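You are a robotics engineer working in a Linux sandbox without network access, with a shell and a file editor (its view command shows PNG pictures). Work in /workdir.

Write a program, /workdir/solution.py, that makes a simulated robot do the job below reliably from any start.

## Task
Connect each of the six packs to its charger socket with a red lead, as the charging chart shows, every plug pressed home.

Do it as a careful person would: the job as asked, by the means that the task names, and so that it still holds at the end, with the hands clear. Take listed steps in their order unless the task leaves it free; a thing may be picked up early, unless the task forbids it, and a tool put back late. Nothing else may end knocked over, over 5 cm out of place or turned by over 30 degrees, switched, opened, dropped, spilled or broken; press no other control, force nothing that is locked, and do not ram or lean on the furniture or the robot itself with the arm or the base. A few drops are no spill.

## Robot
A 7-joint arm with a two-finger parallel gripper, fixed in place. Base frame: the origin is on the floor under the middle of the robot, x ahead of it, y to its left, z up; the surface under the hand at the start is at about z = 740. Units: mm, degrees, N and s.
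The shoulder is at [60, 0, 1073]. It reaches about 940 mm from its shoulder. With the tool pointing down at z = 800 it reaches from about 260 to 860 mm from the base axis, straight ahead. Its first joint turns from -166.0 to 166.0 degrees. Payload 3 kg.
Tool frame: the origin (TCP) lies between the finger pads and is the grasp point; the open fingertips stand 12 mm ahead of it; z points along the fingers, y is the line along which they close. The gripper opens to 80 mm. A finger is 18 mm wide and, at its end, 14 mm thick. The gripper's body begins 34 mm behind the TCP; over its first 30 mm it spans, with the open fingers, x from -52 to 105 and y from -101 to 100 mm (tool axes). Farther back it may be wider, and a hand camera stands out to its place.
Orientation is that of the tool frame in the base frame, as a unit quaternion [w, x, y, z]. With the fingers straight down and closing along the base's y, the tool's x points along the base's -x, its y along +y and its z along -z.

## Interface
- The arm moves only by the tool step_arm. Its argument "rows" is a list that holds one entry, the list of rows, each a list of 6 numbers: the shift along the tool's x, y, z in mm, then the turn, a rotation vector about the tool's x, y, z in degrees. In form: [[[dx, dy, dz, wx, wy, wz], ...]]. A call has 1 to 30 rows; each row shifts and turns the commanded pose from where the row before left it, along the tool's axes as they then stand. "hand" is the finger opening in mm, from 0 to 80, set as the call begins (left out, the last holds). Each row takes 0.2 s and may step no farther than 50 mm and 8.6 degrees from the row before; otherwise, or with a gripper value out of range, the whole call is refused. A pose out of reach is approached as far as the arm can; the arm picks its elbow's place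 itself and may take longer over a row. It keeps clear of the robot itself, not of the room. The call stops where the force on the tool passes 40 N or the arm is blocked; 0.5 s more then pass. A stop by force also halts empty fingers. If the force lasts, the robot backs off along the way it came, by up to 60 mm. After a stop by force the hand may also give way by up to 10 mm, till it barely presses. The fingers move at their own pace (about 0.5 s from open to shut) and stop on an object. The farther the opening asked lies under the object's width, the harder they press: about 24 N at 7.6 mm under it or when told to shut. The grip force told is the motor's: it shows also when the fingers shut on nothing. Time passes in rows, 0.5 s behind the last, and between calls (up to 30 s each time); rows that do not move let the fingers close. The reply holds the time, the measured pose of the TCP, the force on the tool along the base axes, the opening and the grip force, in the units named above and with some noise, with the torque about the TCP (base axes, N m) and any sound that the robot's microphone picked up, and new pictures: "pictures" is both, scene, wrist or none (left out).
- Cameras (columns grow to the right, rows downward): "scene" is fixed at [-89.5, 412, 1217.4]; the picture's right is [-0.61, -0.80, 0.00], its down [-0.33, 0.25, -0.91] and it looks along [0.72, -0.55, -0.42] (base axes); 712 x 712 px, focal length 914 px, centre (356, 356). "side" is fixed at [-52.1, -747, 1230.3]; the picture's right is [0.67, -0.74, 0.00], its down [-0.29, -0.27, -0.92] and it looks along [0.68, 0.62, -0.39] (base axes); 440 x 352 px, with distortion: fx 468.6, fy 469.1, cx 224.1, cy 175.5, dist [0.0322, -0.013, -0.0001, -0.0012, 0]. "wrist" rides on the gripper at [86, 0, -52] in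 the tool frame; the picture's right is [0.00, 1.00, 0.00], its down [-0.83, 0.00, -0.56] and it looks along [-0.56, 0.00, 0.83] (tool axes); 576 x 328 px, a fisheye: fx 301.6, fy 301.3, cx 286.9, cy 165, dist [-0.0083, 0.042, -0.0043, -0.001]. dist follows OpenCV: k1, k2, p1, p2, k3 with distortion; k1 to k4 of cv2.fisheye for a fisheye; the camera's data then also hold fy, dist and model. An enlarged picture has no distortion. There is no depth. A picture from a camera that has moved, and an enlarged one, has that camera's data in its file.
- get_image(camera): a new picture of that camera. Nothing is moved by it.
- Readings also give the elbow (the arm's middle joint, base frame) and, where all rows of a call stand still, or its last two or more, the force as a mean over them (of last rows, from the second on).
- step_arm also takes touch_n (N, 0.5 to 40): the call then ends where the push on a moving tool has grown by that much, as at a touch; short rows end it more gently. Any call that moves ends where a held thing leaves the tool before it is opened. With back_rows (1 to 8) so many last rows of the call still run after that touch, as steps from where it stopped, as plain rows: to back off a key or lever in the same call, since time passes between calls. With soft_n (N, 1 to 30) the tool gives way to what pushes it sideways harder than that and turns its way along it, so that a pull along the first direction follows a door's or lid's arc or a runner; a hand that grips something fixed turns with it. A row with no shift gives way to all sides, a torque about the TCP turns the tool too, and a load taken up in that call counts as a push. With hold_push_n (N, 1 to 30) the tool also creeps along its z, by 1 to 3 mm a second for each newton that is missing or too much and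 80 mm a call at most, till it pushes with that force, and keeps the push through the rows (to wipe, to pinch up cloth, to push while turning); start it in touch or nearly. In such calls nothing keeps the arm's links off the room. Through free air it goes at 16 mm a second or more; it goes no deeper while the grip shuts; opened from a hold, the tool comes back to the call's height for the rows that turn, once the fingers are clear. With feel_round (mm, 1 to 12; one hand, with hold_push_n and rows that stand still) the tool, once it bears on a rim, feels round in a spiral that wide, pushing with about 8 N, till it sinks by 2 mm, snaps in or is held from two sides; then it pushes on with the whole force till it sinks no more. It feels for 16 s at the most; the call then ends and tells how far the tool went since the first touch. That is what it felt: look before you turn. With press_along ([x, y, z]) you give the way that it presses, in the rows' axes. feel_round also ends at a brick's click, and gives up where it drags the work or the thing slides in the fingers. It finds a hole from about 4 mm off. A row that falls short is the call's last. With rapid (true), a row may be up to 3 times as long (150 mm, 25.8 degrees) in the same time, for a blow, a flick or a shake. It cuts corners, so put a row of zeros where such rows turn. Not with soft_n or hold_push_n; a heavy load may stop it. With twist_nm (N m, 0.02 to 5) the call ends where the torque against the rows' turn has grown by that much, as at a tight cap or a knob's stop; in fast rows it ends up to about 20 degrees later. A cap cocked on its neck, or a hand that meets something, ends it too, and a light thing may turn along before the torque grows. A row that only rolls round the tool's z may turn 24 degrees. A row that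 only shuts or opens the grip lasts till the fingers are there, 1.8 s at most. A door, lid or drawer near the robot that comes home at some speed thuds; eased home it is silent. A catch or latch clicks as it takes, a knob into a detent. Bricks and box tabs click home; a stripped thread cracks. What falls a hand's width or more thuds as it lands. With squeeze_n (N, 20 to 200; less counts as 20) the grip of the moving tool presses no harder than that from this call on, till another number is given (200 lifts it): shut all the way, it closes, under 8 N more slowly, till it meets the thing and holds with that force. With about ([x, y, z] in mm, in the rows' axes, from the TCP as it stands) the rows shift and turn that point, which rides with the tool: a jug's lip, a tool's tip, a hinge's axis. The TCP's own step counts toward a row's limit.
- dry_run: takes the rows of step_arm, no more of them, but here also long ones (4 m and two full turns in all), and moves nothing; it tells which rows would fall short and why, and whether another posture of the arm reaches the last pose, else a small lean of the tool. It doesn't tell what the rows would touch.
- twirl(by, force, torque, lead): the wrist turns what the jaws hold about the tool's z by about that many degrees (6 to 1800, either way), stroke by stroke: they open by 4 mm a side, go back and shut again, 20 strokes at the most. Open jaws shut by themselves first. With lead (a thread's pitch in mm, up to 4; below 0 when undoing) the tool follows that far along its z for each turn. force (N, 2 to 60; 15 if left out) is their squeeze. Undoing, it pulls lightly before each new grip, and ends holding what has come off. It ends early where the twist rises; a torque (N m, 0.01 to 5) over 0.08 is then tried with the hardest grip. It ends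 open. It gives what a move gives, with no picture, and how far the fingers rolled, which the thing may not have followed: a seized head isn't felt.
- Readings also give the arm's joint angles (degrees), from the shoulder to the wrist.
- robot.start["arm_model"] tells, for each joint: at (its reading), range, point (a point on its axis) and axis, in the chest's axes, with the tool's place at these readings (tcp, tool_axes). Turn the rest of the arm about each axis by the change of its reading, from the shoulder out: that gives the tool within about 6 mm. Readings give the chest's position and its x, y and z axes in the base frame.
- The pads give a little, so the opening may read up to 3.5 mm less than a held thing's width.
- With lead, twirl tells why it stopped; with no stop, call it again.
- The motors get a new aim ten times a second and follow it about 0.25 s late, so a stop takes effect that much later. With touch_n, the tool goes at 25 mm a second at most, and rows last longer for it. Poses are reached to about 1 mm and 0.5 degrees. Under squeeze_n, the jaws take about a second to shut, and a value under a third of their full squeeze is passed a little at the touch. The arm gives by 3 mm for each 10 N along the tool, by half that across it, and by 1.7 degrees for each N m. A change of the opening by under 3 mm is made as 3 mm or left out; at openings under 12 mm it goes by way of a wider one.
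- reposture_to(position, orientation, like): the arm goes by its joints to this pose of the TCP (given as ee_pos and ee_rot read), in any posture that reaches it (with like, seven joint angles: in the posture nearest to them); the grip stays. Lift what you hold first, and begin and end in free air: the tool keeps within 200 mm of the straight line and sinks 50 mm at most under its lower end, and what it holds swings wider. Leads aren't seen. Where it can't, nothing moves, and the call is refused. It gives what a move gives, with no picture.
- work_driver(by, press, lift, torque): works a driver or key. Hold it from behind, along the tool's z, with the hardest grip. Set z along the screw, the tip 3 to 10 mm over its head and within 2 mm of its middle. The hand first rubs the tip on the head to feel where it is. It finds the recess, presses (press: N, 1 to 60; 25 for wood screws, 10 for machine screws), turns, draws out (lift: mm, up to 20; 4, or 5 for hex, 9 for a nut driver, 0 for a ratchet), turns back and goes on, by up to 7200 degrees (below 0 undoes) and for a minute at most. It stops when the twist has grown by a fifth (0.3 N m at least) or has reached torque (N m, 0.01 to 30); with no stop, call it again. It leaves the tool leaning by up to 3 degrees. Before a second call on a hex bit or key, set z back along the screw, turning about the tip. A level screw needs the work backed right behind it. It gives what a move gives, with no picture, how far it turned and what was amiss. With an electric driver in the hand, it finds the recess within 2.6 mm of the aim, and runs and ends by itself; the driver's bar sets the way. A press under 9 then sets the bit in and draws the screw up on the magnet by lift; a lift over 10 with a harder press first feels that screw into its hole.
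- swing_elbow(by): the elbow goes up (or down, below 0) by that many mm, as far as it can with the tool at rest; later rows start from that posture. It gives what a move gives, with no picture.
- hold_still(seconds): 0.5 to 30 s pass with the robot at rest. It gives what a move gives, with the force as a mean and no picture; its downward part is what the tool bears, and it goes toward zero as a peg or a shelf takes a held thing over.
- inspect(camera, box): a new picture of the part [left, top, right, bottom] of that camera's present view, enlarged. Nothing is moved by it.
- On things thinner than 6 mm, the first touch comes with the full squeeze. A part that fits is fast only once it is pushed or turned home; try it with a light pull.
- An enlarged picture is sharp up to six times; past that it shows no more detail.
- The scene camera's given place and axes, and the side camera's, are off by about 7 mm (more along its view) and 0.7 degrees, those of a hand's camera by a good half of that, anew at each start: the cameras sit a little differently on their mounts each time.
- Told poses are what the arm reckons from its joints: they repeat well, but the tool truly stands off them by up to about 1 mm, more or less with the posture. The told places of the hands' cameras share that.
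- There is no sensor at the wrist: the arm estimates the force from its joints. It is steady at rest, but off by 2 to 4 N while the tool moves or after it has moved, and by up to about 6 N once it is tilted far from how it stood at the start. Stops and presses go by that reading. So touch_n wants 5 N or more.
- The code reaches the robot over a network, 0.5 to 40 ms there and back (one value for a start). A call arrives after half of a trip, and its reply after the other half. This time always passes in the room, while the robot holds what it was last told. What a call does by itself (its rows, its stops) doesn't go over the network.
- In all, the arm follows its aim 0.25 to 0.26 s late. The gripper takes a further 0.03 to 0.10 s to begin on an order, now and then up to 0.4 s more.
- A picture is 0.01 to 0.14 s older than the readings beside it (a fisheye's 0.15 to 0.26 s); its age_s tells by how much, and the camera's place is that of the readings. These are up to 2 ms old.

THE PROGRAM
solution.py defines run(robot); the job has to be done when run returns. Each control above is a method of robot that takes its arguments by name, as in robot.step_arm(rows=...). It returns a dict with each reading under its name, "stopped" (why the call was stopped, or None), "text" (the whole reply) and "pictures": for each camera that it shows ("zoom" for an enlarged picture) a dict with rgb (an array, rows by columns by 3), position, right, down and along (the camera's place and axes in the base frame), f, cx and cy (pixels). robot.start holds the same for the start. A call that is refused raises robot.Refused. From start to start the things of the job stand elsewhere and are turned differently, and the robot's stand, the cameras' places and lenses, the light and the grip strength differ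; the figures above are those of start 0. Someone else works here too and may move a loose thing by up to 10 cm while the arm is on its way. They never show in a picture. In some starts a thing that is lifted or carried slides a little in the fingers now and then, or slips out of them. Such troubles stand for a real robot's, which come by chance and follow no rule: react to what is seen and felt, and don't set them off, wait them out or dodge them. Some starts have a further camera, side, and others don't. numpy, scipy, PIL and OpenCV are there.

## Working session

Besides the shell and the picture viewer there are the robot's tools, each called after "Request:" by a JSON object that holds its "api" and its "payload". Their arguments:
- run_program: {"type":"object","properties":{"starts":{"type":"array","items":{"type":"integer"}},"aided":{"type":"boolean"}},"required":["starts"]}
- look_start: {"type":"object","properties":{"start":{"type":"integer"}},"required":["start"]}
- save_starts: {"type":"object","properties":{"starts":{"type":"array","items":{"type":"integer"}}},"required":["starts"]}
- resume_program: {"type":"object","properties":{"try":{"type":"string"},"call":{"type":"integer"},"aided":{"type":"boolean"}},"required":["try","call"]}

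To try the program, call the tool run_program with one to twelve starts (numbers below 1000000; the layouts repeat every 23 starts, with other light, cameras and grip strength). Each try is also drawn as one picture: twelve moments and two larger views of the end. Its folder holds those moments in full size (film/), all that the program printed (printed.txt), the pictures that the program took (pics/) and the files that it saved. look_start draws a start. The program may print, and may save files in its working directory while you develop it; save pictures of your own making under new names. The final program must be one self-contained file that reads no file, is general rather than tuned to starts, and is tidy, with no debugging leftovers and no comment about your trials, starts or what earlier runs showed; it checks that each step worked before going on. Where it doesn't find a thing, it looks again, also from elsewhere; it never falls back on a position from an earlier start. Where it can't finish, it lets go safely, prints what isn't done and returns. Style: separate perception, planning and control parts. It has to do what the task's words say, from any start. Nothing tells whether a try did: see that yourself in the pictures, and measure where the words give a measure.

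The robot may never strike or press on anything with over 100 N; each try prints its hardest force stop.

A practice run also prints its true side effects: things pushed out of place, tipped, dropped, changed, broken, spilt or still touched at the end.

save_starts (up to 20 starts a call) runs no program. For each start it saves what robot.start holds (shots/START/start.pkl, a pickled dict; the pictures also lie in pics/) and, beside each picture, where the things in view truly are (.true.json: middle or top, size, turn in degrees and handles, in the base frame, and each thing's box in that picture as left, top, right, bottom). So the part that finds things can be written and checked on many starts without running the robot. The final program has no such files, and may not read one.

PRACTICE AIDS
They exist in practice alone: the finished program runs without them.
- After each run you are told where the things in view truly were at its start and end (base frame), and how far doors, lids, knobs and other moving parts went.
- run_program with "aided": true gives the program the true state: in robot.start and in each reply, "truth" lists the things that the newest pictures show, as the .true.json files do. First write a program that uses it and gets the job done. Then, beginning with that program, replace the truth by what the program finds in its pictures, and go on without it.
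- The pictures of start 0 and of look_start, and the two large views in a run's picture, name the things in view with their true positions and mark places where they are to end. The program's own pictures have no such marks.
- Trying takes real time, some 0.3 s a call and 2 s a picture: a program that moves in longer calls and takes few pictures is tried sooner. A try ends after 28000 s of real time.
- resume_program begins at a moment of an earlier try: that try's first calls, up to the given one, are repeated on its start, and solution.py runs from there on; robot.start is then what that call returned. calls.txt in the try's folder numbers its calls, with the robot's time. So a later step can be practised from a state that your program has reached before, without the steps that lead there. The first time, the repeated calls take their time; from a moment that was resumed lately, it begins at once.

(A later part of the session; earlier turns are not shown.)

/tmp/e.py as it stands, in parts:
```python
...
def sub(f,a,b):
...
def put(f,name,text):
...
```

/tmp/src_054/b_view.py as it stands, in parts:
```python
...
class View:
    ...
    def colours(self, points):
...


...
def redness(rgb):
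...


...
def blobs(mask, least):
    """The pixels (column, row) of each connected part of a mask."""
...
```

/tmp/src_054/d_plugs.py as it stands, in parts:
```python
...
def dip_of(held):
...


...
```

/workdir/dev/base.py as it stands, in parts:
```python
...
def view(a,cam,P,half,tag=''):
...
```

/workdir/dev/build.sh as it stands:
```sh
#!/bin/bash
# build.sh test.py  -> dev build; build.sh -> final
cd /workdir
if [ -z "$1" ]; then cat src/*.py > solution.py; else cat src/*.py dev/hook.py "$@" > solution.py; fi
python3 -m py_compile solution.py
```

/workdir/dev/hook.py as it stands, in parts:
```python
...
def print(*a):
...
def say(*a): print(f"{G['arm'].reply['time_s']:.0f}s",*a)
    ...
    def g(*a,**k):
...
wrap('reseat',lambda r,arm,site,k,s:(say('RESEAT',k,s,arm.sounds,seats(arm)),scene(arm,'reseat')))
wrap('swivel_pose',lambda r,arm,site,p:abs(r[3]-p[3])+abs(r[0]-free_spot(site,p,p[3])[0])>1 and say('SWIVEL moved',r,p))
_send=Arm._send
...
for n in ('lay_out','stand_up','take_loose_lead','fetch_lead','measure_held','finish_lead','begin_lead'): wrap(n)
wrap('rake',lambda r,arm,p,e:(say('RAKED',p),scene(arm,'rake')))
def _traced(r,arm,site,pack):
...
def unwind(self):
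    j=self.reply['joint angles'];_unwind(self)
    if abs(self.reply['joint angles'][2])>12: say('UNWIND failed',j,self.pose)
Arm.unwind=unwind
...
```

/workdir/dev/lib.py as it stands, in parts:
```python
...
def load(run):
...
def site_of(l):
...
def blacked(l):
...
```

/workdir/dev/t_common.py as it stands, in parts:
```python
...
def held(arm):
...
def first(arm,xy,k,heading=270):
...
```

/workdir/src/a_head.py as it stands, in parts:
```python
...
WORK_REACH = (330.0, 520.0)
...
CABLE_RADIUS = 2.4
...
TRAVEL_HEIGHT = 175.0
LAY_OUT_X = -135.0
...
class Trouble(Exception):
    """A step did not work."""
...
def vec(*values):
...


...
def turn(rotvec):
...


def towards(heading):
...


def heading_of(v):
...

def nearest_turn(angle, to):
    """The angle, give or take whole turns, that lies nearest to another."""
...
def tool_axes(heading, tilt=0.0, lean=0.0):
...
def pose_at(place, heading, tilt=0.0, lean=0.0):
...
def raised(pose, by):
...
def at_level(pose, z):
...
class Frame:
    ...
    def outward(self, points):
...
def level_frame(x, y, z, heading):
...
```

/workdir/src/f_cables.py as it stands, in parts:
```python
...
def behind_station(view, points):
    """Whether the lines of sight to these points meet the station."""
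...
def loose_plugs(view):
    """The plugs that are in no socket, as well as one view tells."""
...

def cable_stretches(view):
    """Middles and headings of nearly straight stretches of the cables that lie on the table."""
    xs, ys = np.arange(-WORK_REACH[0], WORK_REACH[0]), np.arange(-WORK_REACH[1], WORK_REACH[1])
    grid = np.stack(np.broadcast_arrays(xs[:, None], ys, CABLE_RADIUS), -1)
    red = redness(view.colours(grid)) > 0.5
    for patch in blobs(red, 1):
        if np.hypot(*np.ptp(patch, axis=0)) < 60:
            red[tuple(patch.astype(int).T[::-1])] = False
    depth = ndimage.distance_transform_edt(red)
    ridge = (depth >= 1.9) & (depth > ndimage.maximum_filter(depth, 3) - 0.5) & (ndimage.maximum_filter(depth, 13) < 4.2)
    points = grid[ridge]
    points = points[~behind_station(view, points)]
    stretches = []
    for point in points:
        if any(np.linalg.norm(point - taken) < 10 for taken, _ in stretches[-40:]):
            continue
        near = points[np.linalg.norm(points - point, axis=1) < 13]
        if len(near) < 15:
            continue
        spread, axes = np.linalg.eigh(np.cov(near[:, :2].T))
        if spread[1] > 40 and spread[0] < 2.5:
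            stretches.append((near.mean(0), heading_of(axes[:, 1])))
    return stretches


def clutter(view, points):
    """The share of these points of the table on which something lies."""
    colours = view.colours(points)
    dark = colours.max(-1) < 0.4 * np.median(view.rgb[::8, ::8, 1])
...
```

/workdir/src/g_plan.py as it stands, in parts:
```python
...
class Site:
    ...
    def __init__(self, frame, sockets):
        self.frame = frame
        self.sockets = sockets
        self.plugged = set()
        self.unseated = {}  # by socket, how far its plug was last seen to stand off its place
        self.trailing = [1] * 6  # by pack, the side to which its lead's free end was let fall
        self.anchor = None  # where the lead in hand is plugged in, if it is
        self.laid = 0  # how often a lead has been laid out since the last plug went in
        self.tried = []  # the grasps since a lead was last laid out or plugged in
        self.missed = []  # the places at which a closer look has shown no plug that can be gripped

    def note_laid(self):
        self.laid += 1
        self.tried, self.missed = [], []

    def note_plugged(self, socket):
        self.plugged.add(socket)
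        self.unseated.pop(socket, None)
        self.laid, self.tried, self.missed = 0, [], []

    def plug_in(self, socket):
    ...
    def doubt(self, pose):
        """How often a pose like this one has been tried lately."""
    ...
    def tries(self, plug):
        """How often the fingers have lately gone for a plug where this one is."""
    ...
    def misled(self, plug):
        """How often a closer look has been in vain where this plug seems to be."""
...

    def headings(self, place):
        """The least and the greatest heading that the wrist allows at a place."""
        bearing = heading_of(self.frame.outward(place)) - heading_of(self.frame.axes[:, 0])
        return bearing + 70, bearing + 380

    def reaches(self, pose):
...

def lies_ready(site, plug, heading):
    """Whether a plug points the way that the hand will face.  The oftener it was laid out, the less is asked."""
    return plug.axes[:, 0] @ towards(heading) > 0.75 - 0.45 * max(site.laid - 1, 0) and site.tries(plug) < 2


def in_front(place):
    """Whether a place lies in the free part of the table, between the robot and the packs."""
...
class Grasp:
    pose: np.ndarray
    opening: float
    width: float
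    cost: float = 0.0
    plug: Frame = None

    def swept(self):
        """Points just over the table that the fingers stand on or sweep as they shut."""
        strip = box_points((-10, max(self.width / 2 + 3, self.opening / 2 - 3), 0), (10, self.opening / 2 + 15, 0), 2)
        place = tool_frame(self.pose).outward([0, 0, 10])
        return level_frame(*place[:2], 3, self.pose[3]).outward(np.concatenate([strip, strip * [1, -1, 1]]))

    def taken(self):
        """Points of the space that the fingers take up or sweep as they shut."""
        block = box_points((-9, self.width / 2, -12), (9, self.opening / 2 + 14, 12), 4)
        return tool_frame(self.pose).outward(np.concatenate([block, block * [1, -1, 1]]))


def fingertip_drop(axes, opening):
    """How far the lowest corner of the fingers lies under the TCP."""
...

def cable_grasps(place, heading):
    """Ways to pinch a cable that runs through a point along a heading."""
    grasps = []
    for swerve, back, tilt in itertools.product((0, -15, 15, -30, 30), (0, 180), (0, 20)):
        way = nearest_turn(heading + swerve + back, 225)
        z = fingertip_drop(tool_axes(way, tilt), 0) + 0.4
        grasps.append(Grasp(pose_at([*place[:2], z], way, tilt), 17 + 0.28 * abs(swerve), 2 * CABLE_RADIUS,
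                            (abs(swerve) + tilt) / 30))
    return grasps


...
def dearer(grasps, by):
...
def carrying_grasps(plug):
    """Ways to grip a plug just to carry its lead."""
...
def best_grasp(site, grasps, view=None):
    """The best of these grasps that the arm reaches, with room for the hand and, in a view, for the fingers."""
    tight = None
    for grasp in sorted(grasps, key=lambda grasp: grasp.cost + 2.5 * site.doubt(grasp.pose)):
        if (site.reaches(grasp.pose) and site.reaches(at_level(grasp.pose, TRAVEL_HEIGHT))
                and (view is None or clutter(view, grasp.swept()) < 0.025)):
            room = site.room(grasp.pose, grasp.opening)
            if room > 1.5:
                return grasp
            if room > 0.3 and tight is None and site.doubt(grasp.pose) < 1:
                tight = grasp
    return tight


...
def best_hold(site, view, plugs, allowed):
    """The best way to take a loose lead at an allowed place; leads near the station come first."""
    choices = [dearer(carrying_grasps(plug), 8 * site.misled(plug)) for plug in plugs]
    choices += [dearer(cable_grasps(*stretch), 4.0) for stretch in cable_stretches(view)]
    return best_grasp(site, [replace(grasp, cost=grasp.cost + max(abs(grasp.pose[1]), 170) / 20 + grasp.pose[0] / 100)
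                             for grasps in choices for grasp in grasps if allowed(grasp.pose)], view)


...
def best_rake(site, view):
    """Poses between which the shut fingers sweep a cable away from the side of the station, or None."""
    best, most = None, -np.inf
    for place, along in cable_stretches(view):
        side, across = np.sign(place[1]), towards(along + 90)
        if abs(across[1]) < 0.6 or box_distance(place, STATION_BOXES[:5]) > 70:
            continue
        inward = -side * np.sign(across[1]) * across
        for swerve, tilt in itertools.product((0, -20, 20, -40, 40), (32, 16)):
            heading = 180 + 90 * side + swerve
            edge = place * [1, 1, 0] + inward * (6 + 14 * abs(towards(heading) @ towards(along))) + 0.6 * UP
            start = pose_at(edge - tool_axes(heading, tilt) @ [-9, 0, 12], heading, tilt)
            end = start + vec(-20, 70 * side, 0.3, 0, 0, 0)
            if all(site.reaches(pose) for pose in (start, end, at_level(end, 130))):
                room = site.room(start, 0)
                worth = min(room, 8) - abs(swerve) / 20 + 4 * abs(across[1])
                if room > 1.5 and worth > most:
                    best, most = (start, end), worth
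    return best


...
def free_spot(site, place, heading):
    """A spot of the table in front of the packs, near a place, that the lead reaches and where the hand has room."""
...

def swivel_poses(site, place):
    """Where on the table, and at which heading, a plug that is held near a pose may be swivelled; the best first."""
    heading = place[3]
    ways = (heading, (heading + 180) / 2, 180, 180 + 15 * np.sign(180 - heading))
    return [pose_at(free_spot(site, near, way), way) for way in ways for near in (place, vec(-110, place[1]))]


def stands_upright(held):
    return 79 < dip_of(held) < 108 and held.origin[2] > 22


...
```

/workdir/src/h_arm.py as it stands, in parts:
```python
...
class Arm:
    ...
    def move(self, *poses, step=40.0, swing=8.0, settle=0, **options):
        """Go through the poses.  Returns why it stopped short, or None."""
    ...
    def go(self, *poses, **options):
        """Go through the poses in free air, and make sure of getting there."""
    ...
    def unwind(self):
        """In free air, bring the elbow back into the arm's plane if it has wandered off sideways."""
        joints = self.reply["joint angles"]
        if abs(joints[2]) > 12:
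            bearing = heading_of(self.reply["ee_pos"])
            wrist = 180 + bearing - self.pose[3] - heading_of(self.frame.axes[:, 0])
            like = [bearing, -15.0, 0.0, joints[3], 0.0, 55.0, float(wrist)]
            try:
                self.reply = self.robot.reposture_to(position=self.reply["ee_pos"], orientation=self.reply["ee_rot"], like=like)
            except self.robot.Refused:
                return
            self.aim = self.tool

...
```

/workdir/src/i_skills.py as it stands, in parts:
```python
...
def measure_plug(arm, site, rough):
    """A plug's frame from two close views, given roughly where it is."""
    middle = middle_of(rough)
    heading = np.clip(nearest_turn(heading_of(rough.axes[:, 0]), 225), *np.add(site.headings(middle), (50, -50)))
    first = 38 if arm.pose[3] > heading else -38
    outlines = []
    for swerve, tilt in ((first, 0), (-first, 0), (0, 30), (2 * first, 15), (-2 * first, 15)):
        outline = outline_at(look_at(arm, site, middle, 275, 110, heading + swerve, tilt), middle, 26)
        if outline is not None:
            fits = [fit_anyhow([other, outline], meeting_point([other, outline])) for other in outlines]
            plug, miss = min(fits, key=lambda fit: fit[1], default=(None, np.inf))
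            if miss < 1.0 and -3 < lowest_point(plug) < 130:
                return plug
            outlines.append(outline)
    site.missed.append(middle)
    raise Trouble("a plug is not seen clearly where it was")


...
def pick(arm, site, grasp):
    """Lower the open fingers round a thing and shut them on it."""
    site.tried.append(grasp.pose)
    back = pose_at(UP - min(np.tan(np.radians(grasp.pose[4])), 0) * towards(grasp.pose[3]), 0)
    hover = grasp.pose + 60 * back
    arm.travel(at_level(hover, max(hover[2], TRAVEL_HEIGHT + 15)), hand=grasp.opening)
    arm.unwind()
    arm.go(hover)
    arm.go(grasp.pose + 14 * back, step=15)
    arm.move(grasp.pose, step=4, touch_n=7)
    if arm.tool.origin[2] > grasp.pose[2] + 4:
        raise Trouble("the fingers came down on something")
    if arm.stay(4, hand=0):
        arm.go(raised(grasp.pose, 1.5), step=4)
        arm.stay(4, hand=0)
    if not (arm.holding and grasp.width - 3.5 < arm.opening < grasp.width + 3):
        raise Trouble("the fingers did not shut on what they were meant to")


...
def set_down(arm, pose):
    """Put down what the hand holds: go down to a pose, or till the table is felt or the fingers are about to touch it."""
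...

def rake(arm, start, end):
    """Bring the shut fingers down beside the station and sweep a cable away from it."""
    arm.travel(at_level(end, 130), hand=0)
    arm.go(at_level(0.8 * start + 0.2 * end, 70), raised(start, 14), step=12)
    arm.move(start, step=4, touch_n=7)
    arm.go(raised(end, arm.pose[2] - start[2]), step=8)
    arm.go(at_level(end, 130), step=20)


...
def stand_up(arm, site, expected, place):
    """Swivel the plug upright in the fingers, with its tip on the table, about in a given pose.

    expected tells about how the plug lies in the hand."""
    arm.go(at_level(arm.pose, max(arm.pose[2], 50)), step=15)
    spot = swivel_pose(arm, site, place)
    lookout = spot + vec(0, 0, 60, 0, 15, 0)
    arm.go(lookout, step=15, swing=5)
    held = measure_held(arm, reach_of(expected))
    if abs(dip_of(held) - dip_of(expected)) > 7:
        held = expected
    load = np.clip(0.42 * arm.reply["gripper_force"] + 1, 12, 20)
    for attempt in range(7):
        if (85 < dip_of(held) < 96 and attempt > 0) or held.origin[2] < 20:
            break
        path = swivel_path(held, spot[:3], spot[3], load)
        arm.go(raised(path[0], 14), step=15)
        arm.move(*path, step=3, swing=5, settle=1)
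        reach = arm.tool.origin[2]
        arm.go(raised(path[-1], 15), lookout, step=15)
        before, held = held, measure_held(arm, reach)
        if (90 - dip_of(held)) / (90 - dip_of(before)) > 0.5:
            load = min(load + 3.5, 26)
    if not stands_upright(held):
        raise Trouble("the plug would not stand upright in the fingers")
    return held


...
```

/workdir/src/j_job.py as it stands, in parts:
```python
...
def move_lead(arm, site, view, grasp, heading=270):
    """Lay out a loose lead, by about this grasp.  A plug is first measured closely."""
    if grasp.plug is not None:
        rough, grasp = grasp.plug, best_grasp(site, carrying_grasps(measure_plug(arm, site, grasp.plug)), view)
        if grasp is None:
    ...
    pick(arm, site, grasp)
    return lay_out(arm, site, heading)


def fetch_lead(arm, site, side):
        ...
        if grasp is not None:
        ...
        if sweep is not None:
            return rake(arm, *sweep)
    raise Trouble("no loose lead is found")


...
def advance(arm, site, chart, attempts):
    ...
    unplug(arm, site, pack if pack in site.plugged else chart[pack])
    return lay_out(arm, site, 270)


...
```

```bash
cd /workdir
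python3 - <<'E'
exec(open('dev/e.py').read())
A,F,G,H,I,J=('src/'+n for n in ('a_head.py','f_cables.py','g_plan.py','h_arm.py','i_skills.py','j_job.py'))
put(F,'cable_stretches','''
def cable_stretches(view):
    """Nearly straight stretches of the cables that lie on the table.

    Each is its middle, its heading, and a level frame for how its lead lies as a whole."""
    xs, ys = np.arange(-WORK_REACH[0], WORK_REACH[0]), np.arange(-WORK_REACH[1], WORK_REACH[1])
    grid = np.stack(np.broadcast_arrays(xs[:, None], ys, CABLE_RADIUS), -1)
    red = redness(view.colours(grid)) > 0.5
    depth = ndimage.distance_transform_edt(red)
    ridge = (depth >= 1.9) & (depth > ndimage.maximum_filter(depth, 3) - 0.5)
    ridge &= ndimage.maximum_filter(depth, 13) < 4.2
    stretches = []
    for patch in blobs(red, 1):
        cells = tuple(patch.astype(int).T[::-1])
        points = grid[cells][ridge[cells]]
        if np.hypot(*np.ptp(patch, axis=0)) < 60 or len(points) < 15:
            continue
        lead = level_frame(*points.mean(0), heading_of(np.linalg.eigh(np.cov(points.T))[1][:, -1]))
        points = points[~behind_station(view, points)]
        for point in points:
            near = points[np.linalg.norm(points - point, axis=1) < 13]
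            if len(near) < 15 or any(np.linalg.norm(point - taken) < 10 for taken, *_ in stretches[-40:]):
                continue
            spread, axes = np.linalg.eigh(np.cov(near[:, :2].T))
            if spread[1] > 40 and spread[0] < 2.5:
                stretches.append((near.mean(0), heading_of(axes[:, 1]), lead))
    return stretches
''')
sub(G,'''    plug: Frame = None
''','''    plug: Frame = None
    lead: Frame = None
''')
put(G,'cable_grasps','''
def cable_grasps(place, heading, lead):
    """Ways to pinch a loose lead's cable where it runs through a point along a heading."""
    grasps = []
    for swerve, back, tilt in itertools.product((0, -15, 15, -30, 30), (0, 180), (0, 20)):
        way = nearest_turn(heading + swerve + back, 225)
        pose = pose_at([*place[:2], fingertip_drop(tool_axes(way, tilt), 0) + 0.4], way, tilt)
        grasps.append(Grasp(pose, 17 + 0.28 * abs(swerve), 2 * CABLE_RADIUS, (abs(swerve) + tilt) / 30, lead=lead))
    return grasps


def laying(grasp, heading):
    """The hand's heading and its y as it lays a lead along the packs; a plug is to point along the given heading."""
    if grasp.lead is None:
        return heading, 110 * towards(heading)[1]
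    turns = (90 - heading_of(grasp.lead.axes[:, 0])) % 180 + np.arange(-360, 181, 180)
    swing = min(turns, key=lambda swing: (not 95 <= grasp.pose[3] + swing <= 345, abs(swing)))
    return grasp.pose[3] + swing, np.clip((turn([0, 0, swing]) @ (grasp.pose[:3] - grasp.lead.origin))[1], -110, 110)
''')
sub(G,'for place, along in cable_stretches(view):','for place, along, _ in cable_stretches(view):')
sub(G,'worth = min(room, 8) - abs(swerve) / 20 + 4 * abs(across[1])','worth = min(room, 8) - abs(swerve) / 20 + 4 * abs(across[1]) - 3 * site.doubt(start)')
sub(G,'''    choices = [dearer(carrying_grasps(plug), 8 * site.misled(plug)) for plug in plugs]
''','''    choices = [dearer(carrying_grasps(plug), 8 * site.misled(plug)) for plug in plugs if site.misled(plug) < 2]
''')
sub(G,'''        if (site.reaches(grasp.pose) and site.reaches(at_level(grasp.pose, TRAVEL_HEIGHT))
''','''        if (site.reaches(grasp.pose) and site.reaches(at_level(grasp.pose, TRAVEL_HEIGHT)) and site.doubt(grasp.pose) < 2.2
''')
put(G,'lies_ready','''
def lies_ready(site, plug, heading):
    """Whether a plug points the way that the hand will face.  The oftener it was laid out, the less is asked."""
    in_line = plug.axes[:, 0] @ towards(heading) > 0.75 - 0.45 * max(site.laid - 1, 0)
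    return in_line and site.tries(plug) + site.misled(plug) < 2
''')
sub(G,'''    def note_laid(self):
        self.laid += 1
        self.tried, self.missed = [], []
''','''    def start_afresh(self):
        self.tried, self.missed = [], []

    def note_laid(self):
        self.laid += 1
        self.start_afresh()
''')
sub(G,'''        self.laid, self.tried, self.missed = 0, [], []
''','''        self.laid = 0
        self.start_afresh()
''')
sub(G,'''    def headings(self, place):
        """The least and the greatest heading that the wrist allows at a place."""
        bearing = heading_of(self.frame.outward(place)) - heading_of(self.frame.axes[:, 0])
        return bearing + 70, bearing + 380
''','''    def facing(self, place):
        """The heading at which the hand, at a place, faces the robot."""
        return 180 + heading_of(self.frame.outward(place)) - heading_of(self.frame.axes[:, 0])

    def headings(self, place):
        """The least and the greatest heading that the wrist allows at a place."""
        return self.facing(place) - 110, self.facing(place) + 200
''')
put(G,'swivel_poses','''
def swivel_poses(site, place):
    """Where on the table, and at which heading, a plug that is held near a pose may be swivelled; the best first.

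    The hand should not face the robot, as its wrist would then have to flip over when it tilts."""
    facing = site.facing(free_spot(site, place, 180))
    ways = sorted(place[3] + np.arange(-90, 91, 10),
                  key=lambda way: abs(way - place[3]) + 3 * max(40 - abs(way - facing), 0))
    return (pose_at(free_spot(site, near, way), way) for way in ways for near in (place, vec(-110, place[1])))
''')
sub(H,'if abs(joints[2]) > 12:','if abs(joints[2]) > 20:')
sub(I,'''    outlines = []
    for swerve, tilt in ((first, 0)''','''    outlines = []
    site.missed.append(middle)
    for swerve, tilt in ((first, 0)''')
sub(I,'''                return plug
            outlines.append(outline)
    site.missed.append(middle)
''','''                site.missed.pop()
                return plug
            outlines.append(outline)
''')
sub(I,'arm.go(raised(grasp.pose, 1.5), step=4)','arm.move(raised(grasp.pose, 1.5), step=4)')
put(I,'lay_out','''
def lay_out(arm, site, heading, y):
    """Take the held lead to the free part of the table and lay it down along the packs, trailing the hand to y."""
    here = arm.pose
    arm.go(at_level(here, max(here[2], 90)), pose_at((LAY_OUT_X, here[1], max(here[2], 190)), here[3]),
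           pose_at((LAY_OUT_X, here[1] * 0.7, 270), heading), pose_at((LAY_OUT_X, -1.1 * y, 270), heading),
           step=22, settle=2)
    if not arm.holding:
        raise Trouble("a lead has slipped out of the fingers")
    set_down(arm, pose_at((LAY_OUT_X, y, 0), heading, *here[4:]))
    site.note_laid()
''')
sub(I,'''def rake(arm, start, end):
    """Bring the shut fingers down beside the station and sweep a cable away from it."""
''','''def rake(arm, site, start, end):
    """Bring the shut fingers down beside the station and sweep a cable away from it."""
    site.tried.append(start)
''')
sub(I,"if (85 < dip_of(held) < 96 and attempt > 0) or held.origin[2] < 20:","if (attempt > 0 and abs(dip_of(held) - 90.5) < 4 + 1.5 * attempt) or held.origin[2] < 20:")
sub(J,"return lay_out(arm, site, heading)","return lay_out(arm, site, *laying(grasp, heading))")
sub(J,"return lay_out(arm, site, 270)","return lay_out(arm, site, 270, -110)")
sub(J,"return rake(arm, *sweep)\n","return rake(arm, site, *sweep)\n    site.start_afresh()\n")
K='dev/hook.py'
sub(K,"lambda r,arm,p,e:(say('RAKED',p)","lambda r,arm,site,p,e:(say('RAKED',p)")
sub(K,"[2])>12: say('UNWIND failed',j,","[2])>35: say('UNWIND failed',j,self.reply['joint angles'],")
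sub(K,"abs(r[3]-p[3])+abs(r[0]-free_spot(site,p,p[3])[0])>1","abs(r-next(swivel_poses(site,p))).sum()>1")
E
grep -n "dip_of(held) < 108" src/*; python3 - <<'E'
exec(open('/workdir/dev/lib.py').read())
import time
for run,tag,t in (('055_start75','fetch_lead',490),('055_start84','fetch_lead',468),('055_start69','fetch_lead',216),('055_start80','fetch_lead',297),('055_start80','fetch_lead',538),('055_start75','take_loose_lead',519),('055_start69','take_loose_lead',248)):
    l=min([l for l in load(run)['log'] if l['tag']==tag],key=lambda l:abs(l['t']-t));v=blacked(l);s=site_of(l)
    t0=time.time();g=best_hold(s,v,loose_plugs(v),lambda p:True)
    print(run,round(l['t']),g.pose,g.lead and (g.lead.origin,round(heading_of(g.lead.axes[:,0]))),np.round(laying(g,270)),round(time.time()-t0,1))
E
```

```text
src/g_plan.py:370:    return 79 < dip_of(held) < 108 and held.origin[2] > 22
055_start75 825 [175.86 234.96  12.4  370.89   0.     0.  ] None [ 270. -110.] 0.9
055_start84 466 [ 71.63 173.07  14.75 264.02  20.     0.  ] (array([ 84.77, 182.05,   2.4 ]), -169) [343. -15.] 1.3
055_start69 215 [ 173.5  -178.81   12.4   125.12    0.      0.  ] (array([ 183.63, -186.81,    2.4 ]), 173) [222. -11.] 0.8
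055_start80 295 [175.09 173.54  14.75 278.42  20.     0.  ] (array([117.31, 168.58,   2.4 ]), -177) [185. -58.] 1.3
055_start80 295 [175.09 173.54  14.75 278.42  20.     0.  ] (array([117.31, 168.58,   2.4 ]), -177) [185. -58.] 1.2
055_start75 519 [-176.9 -134.8   12.4   60.7    0.     0. ] (array([-158.09,  -99.27,    2.4 ]), -145) [115. -36.] 1.6
055_start69 248 [-231.83  -90.32   14.01  177.93   12.      0.  ] None [ 270. -110.] 1.5
```

```bash
cd /workdir; dev/build.sh dev/none.py; cat dev/none.py
```

```text
(no output)
```

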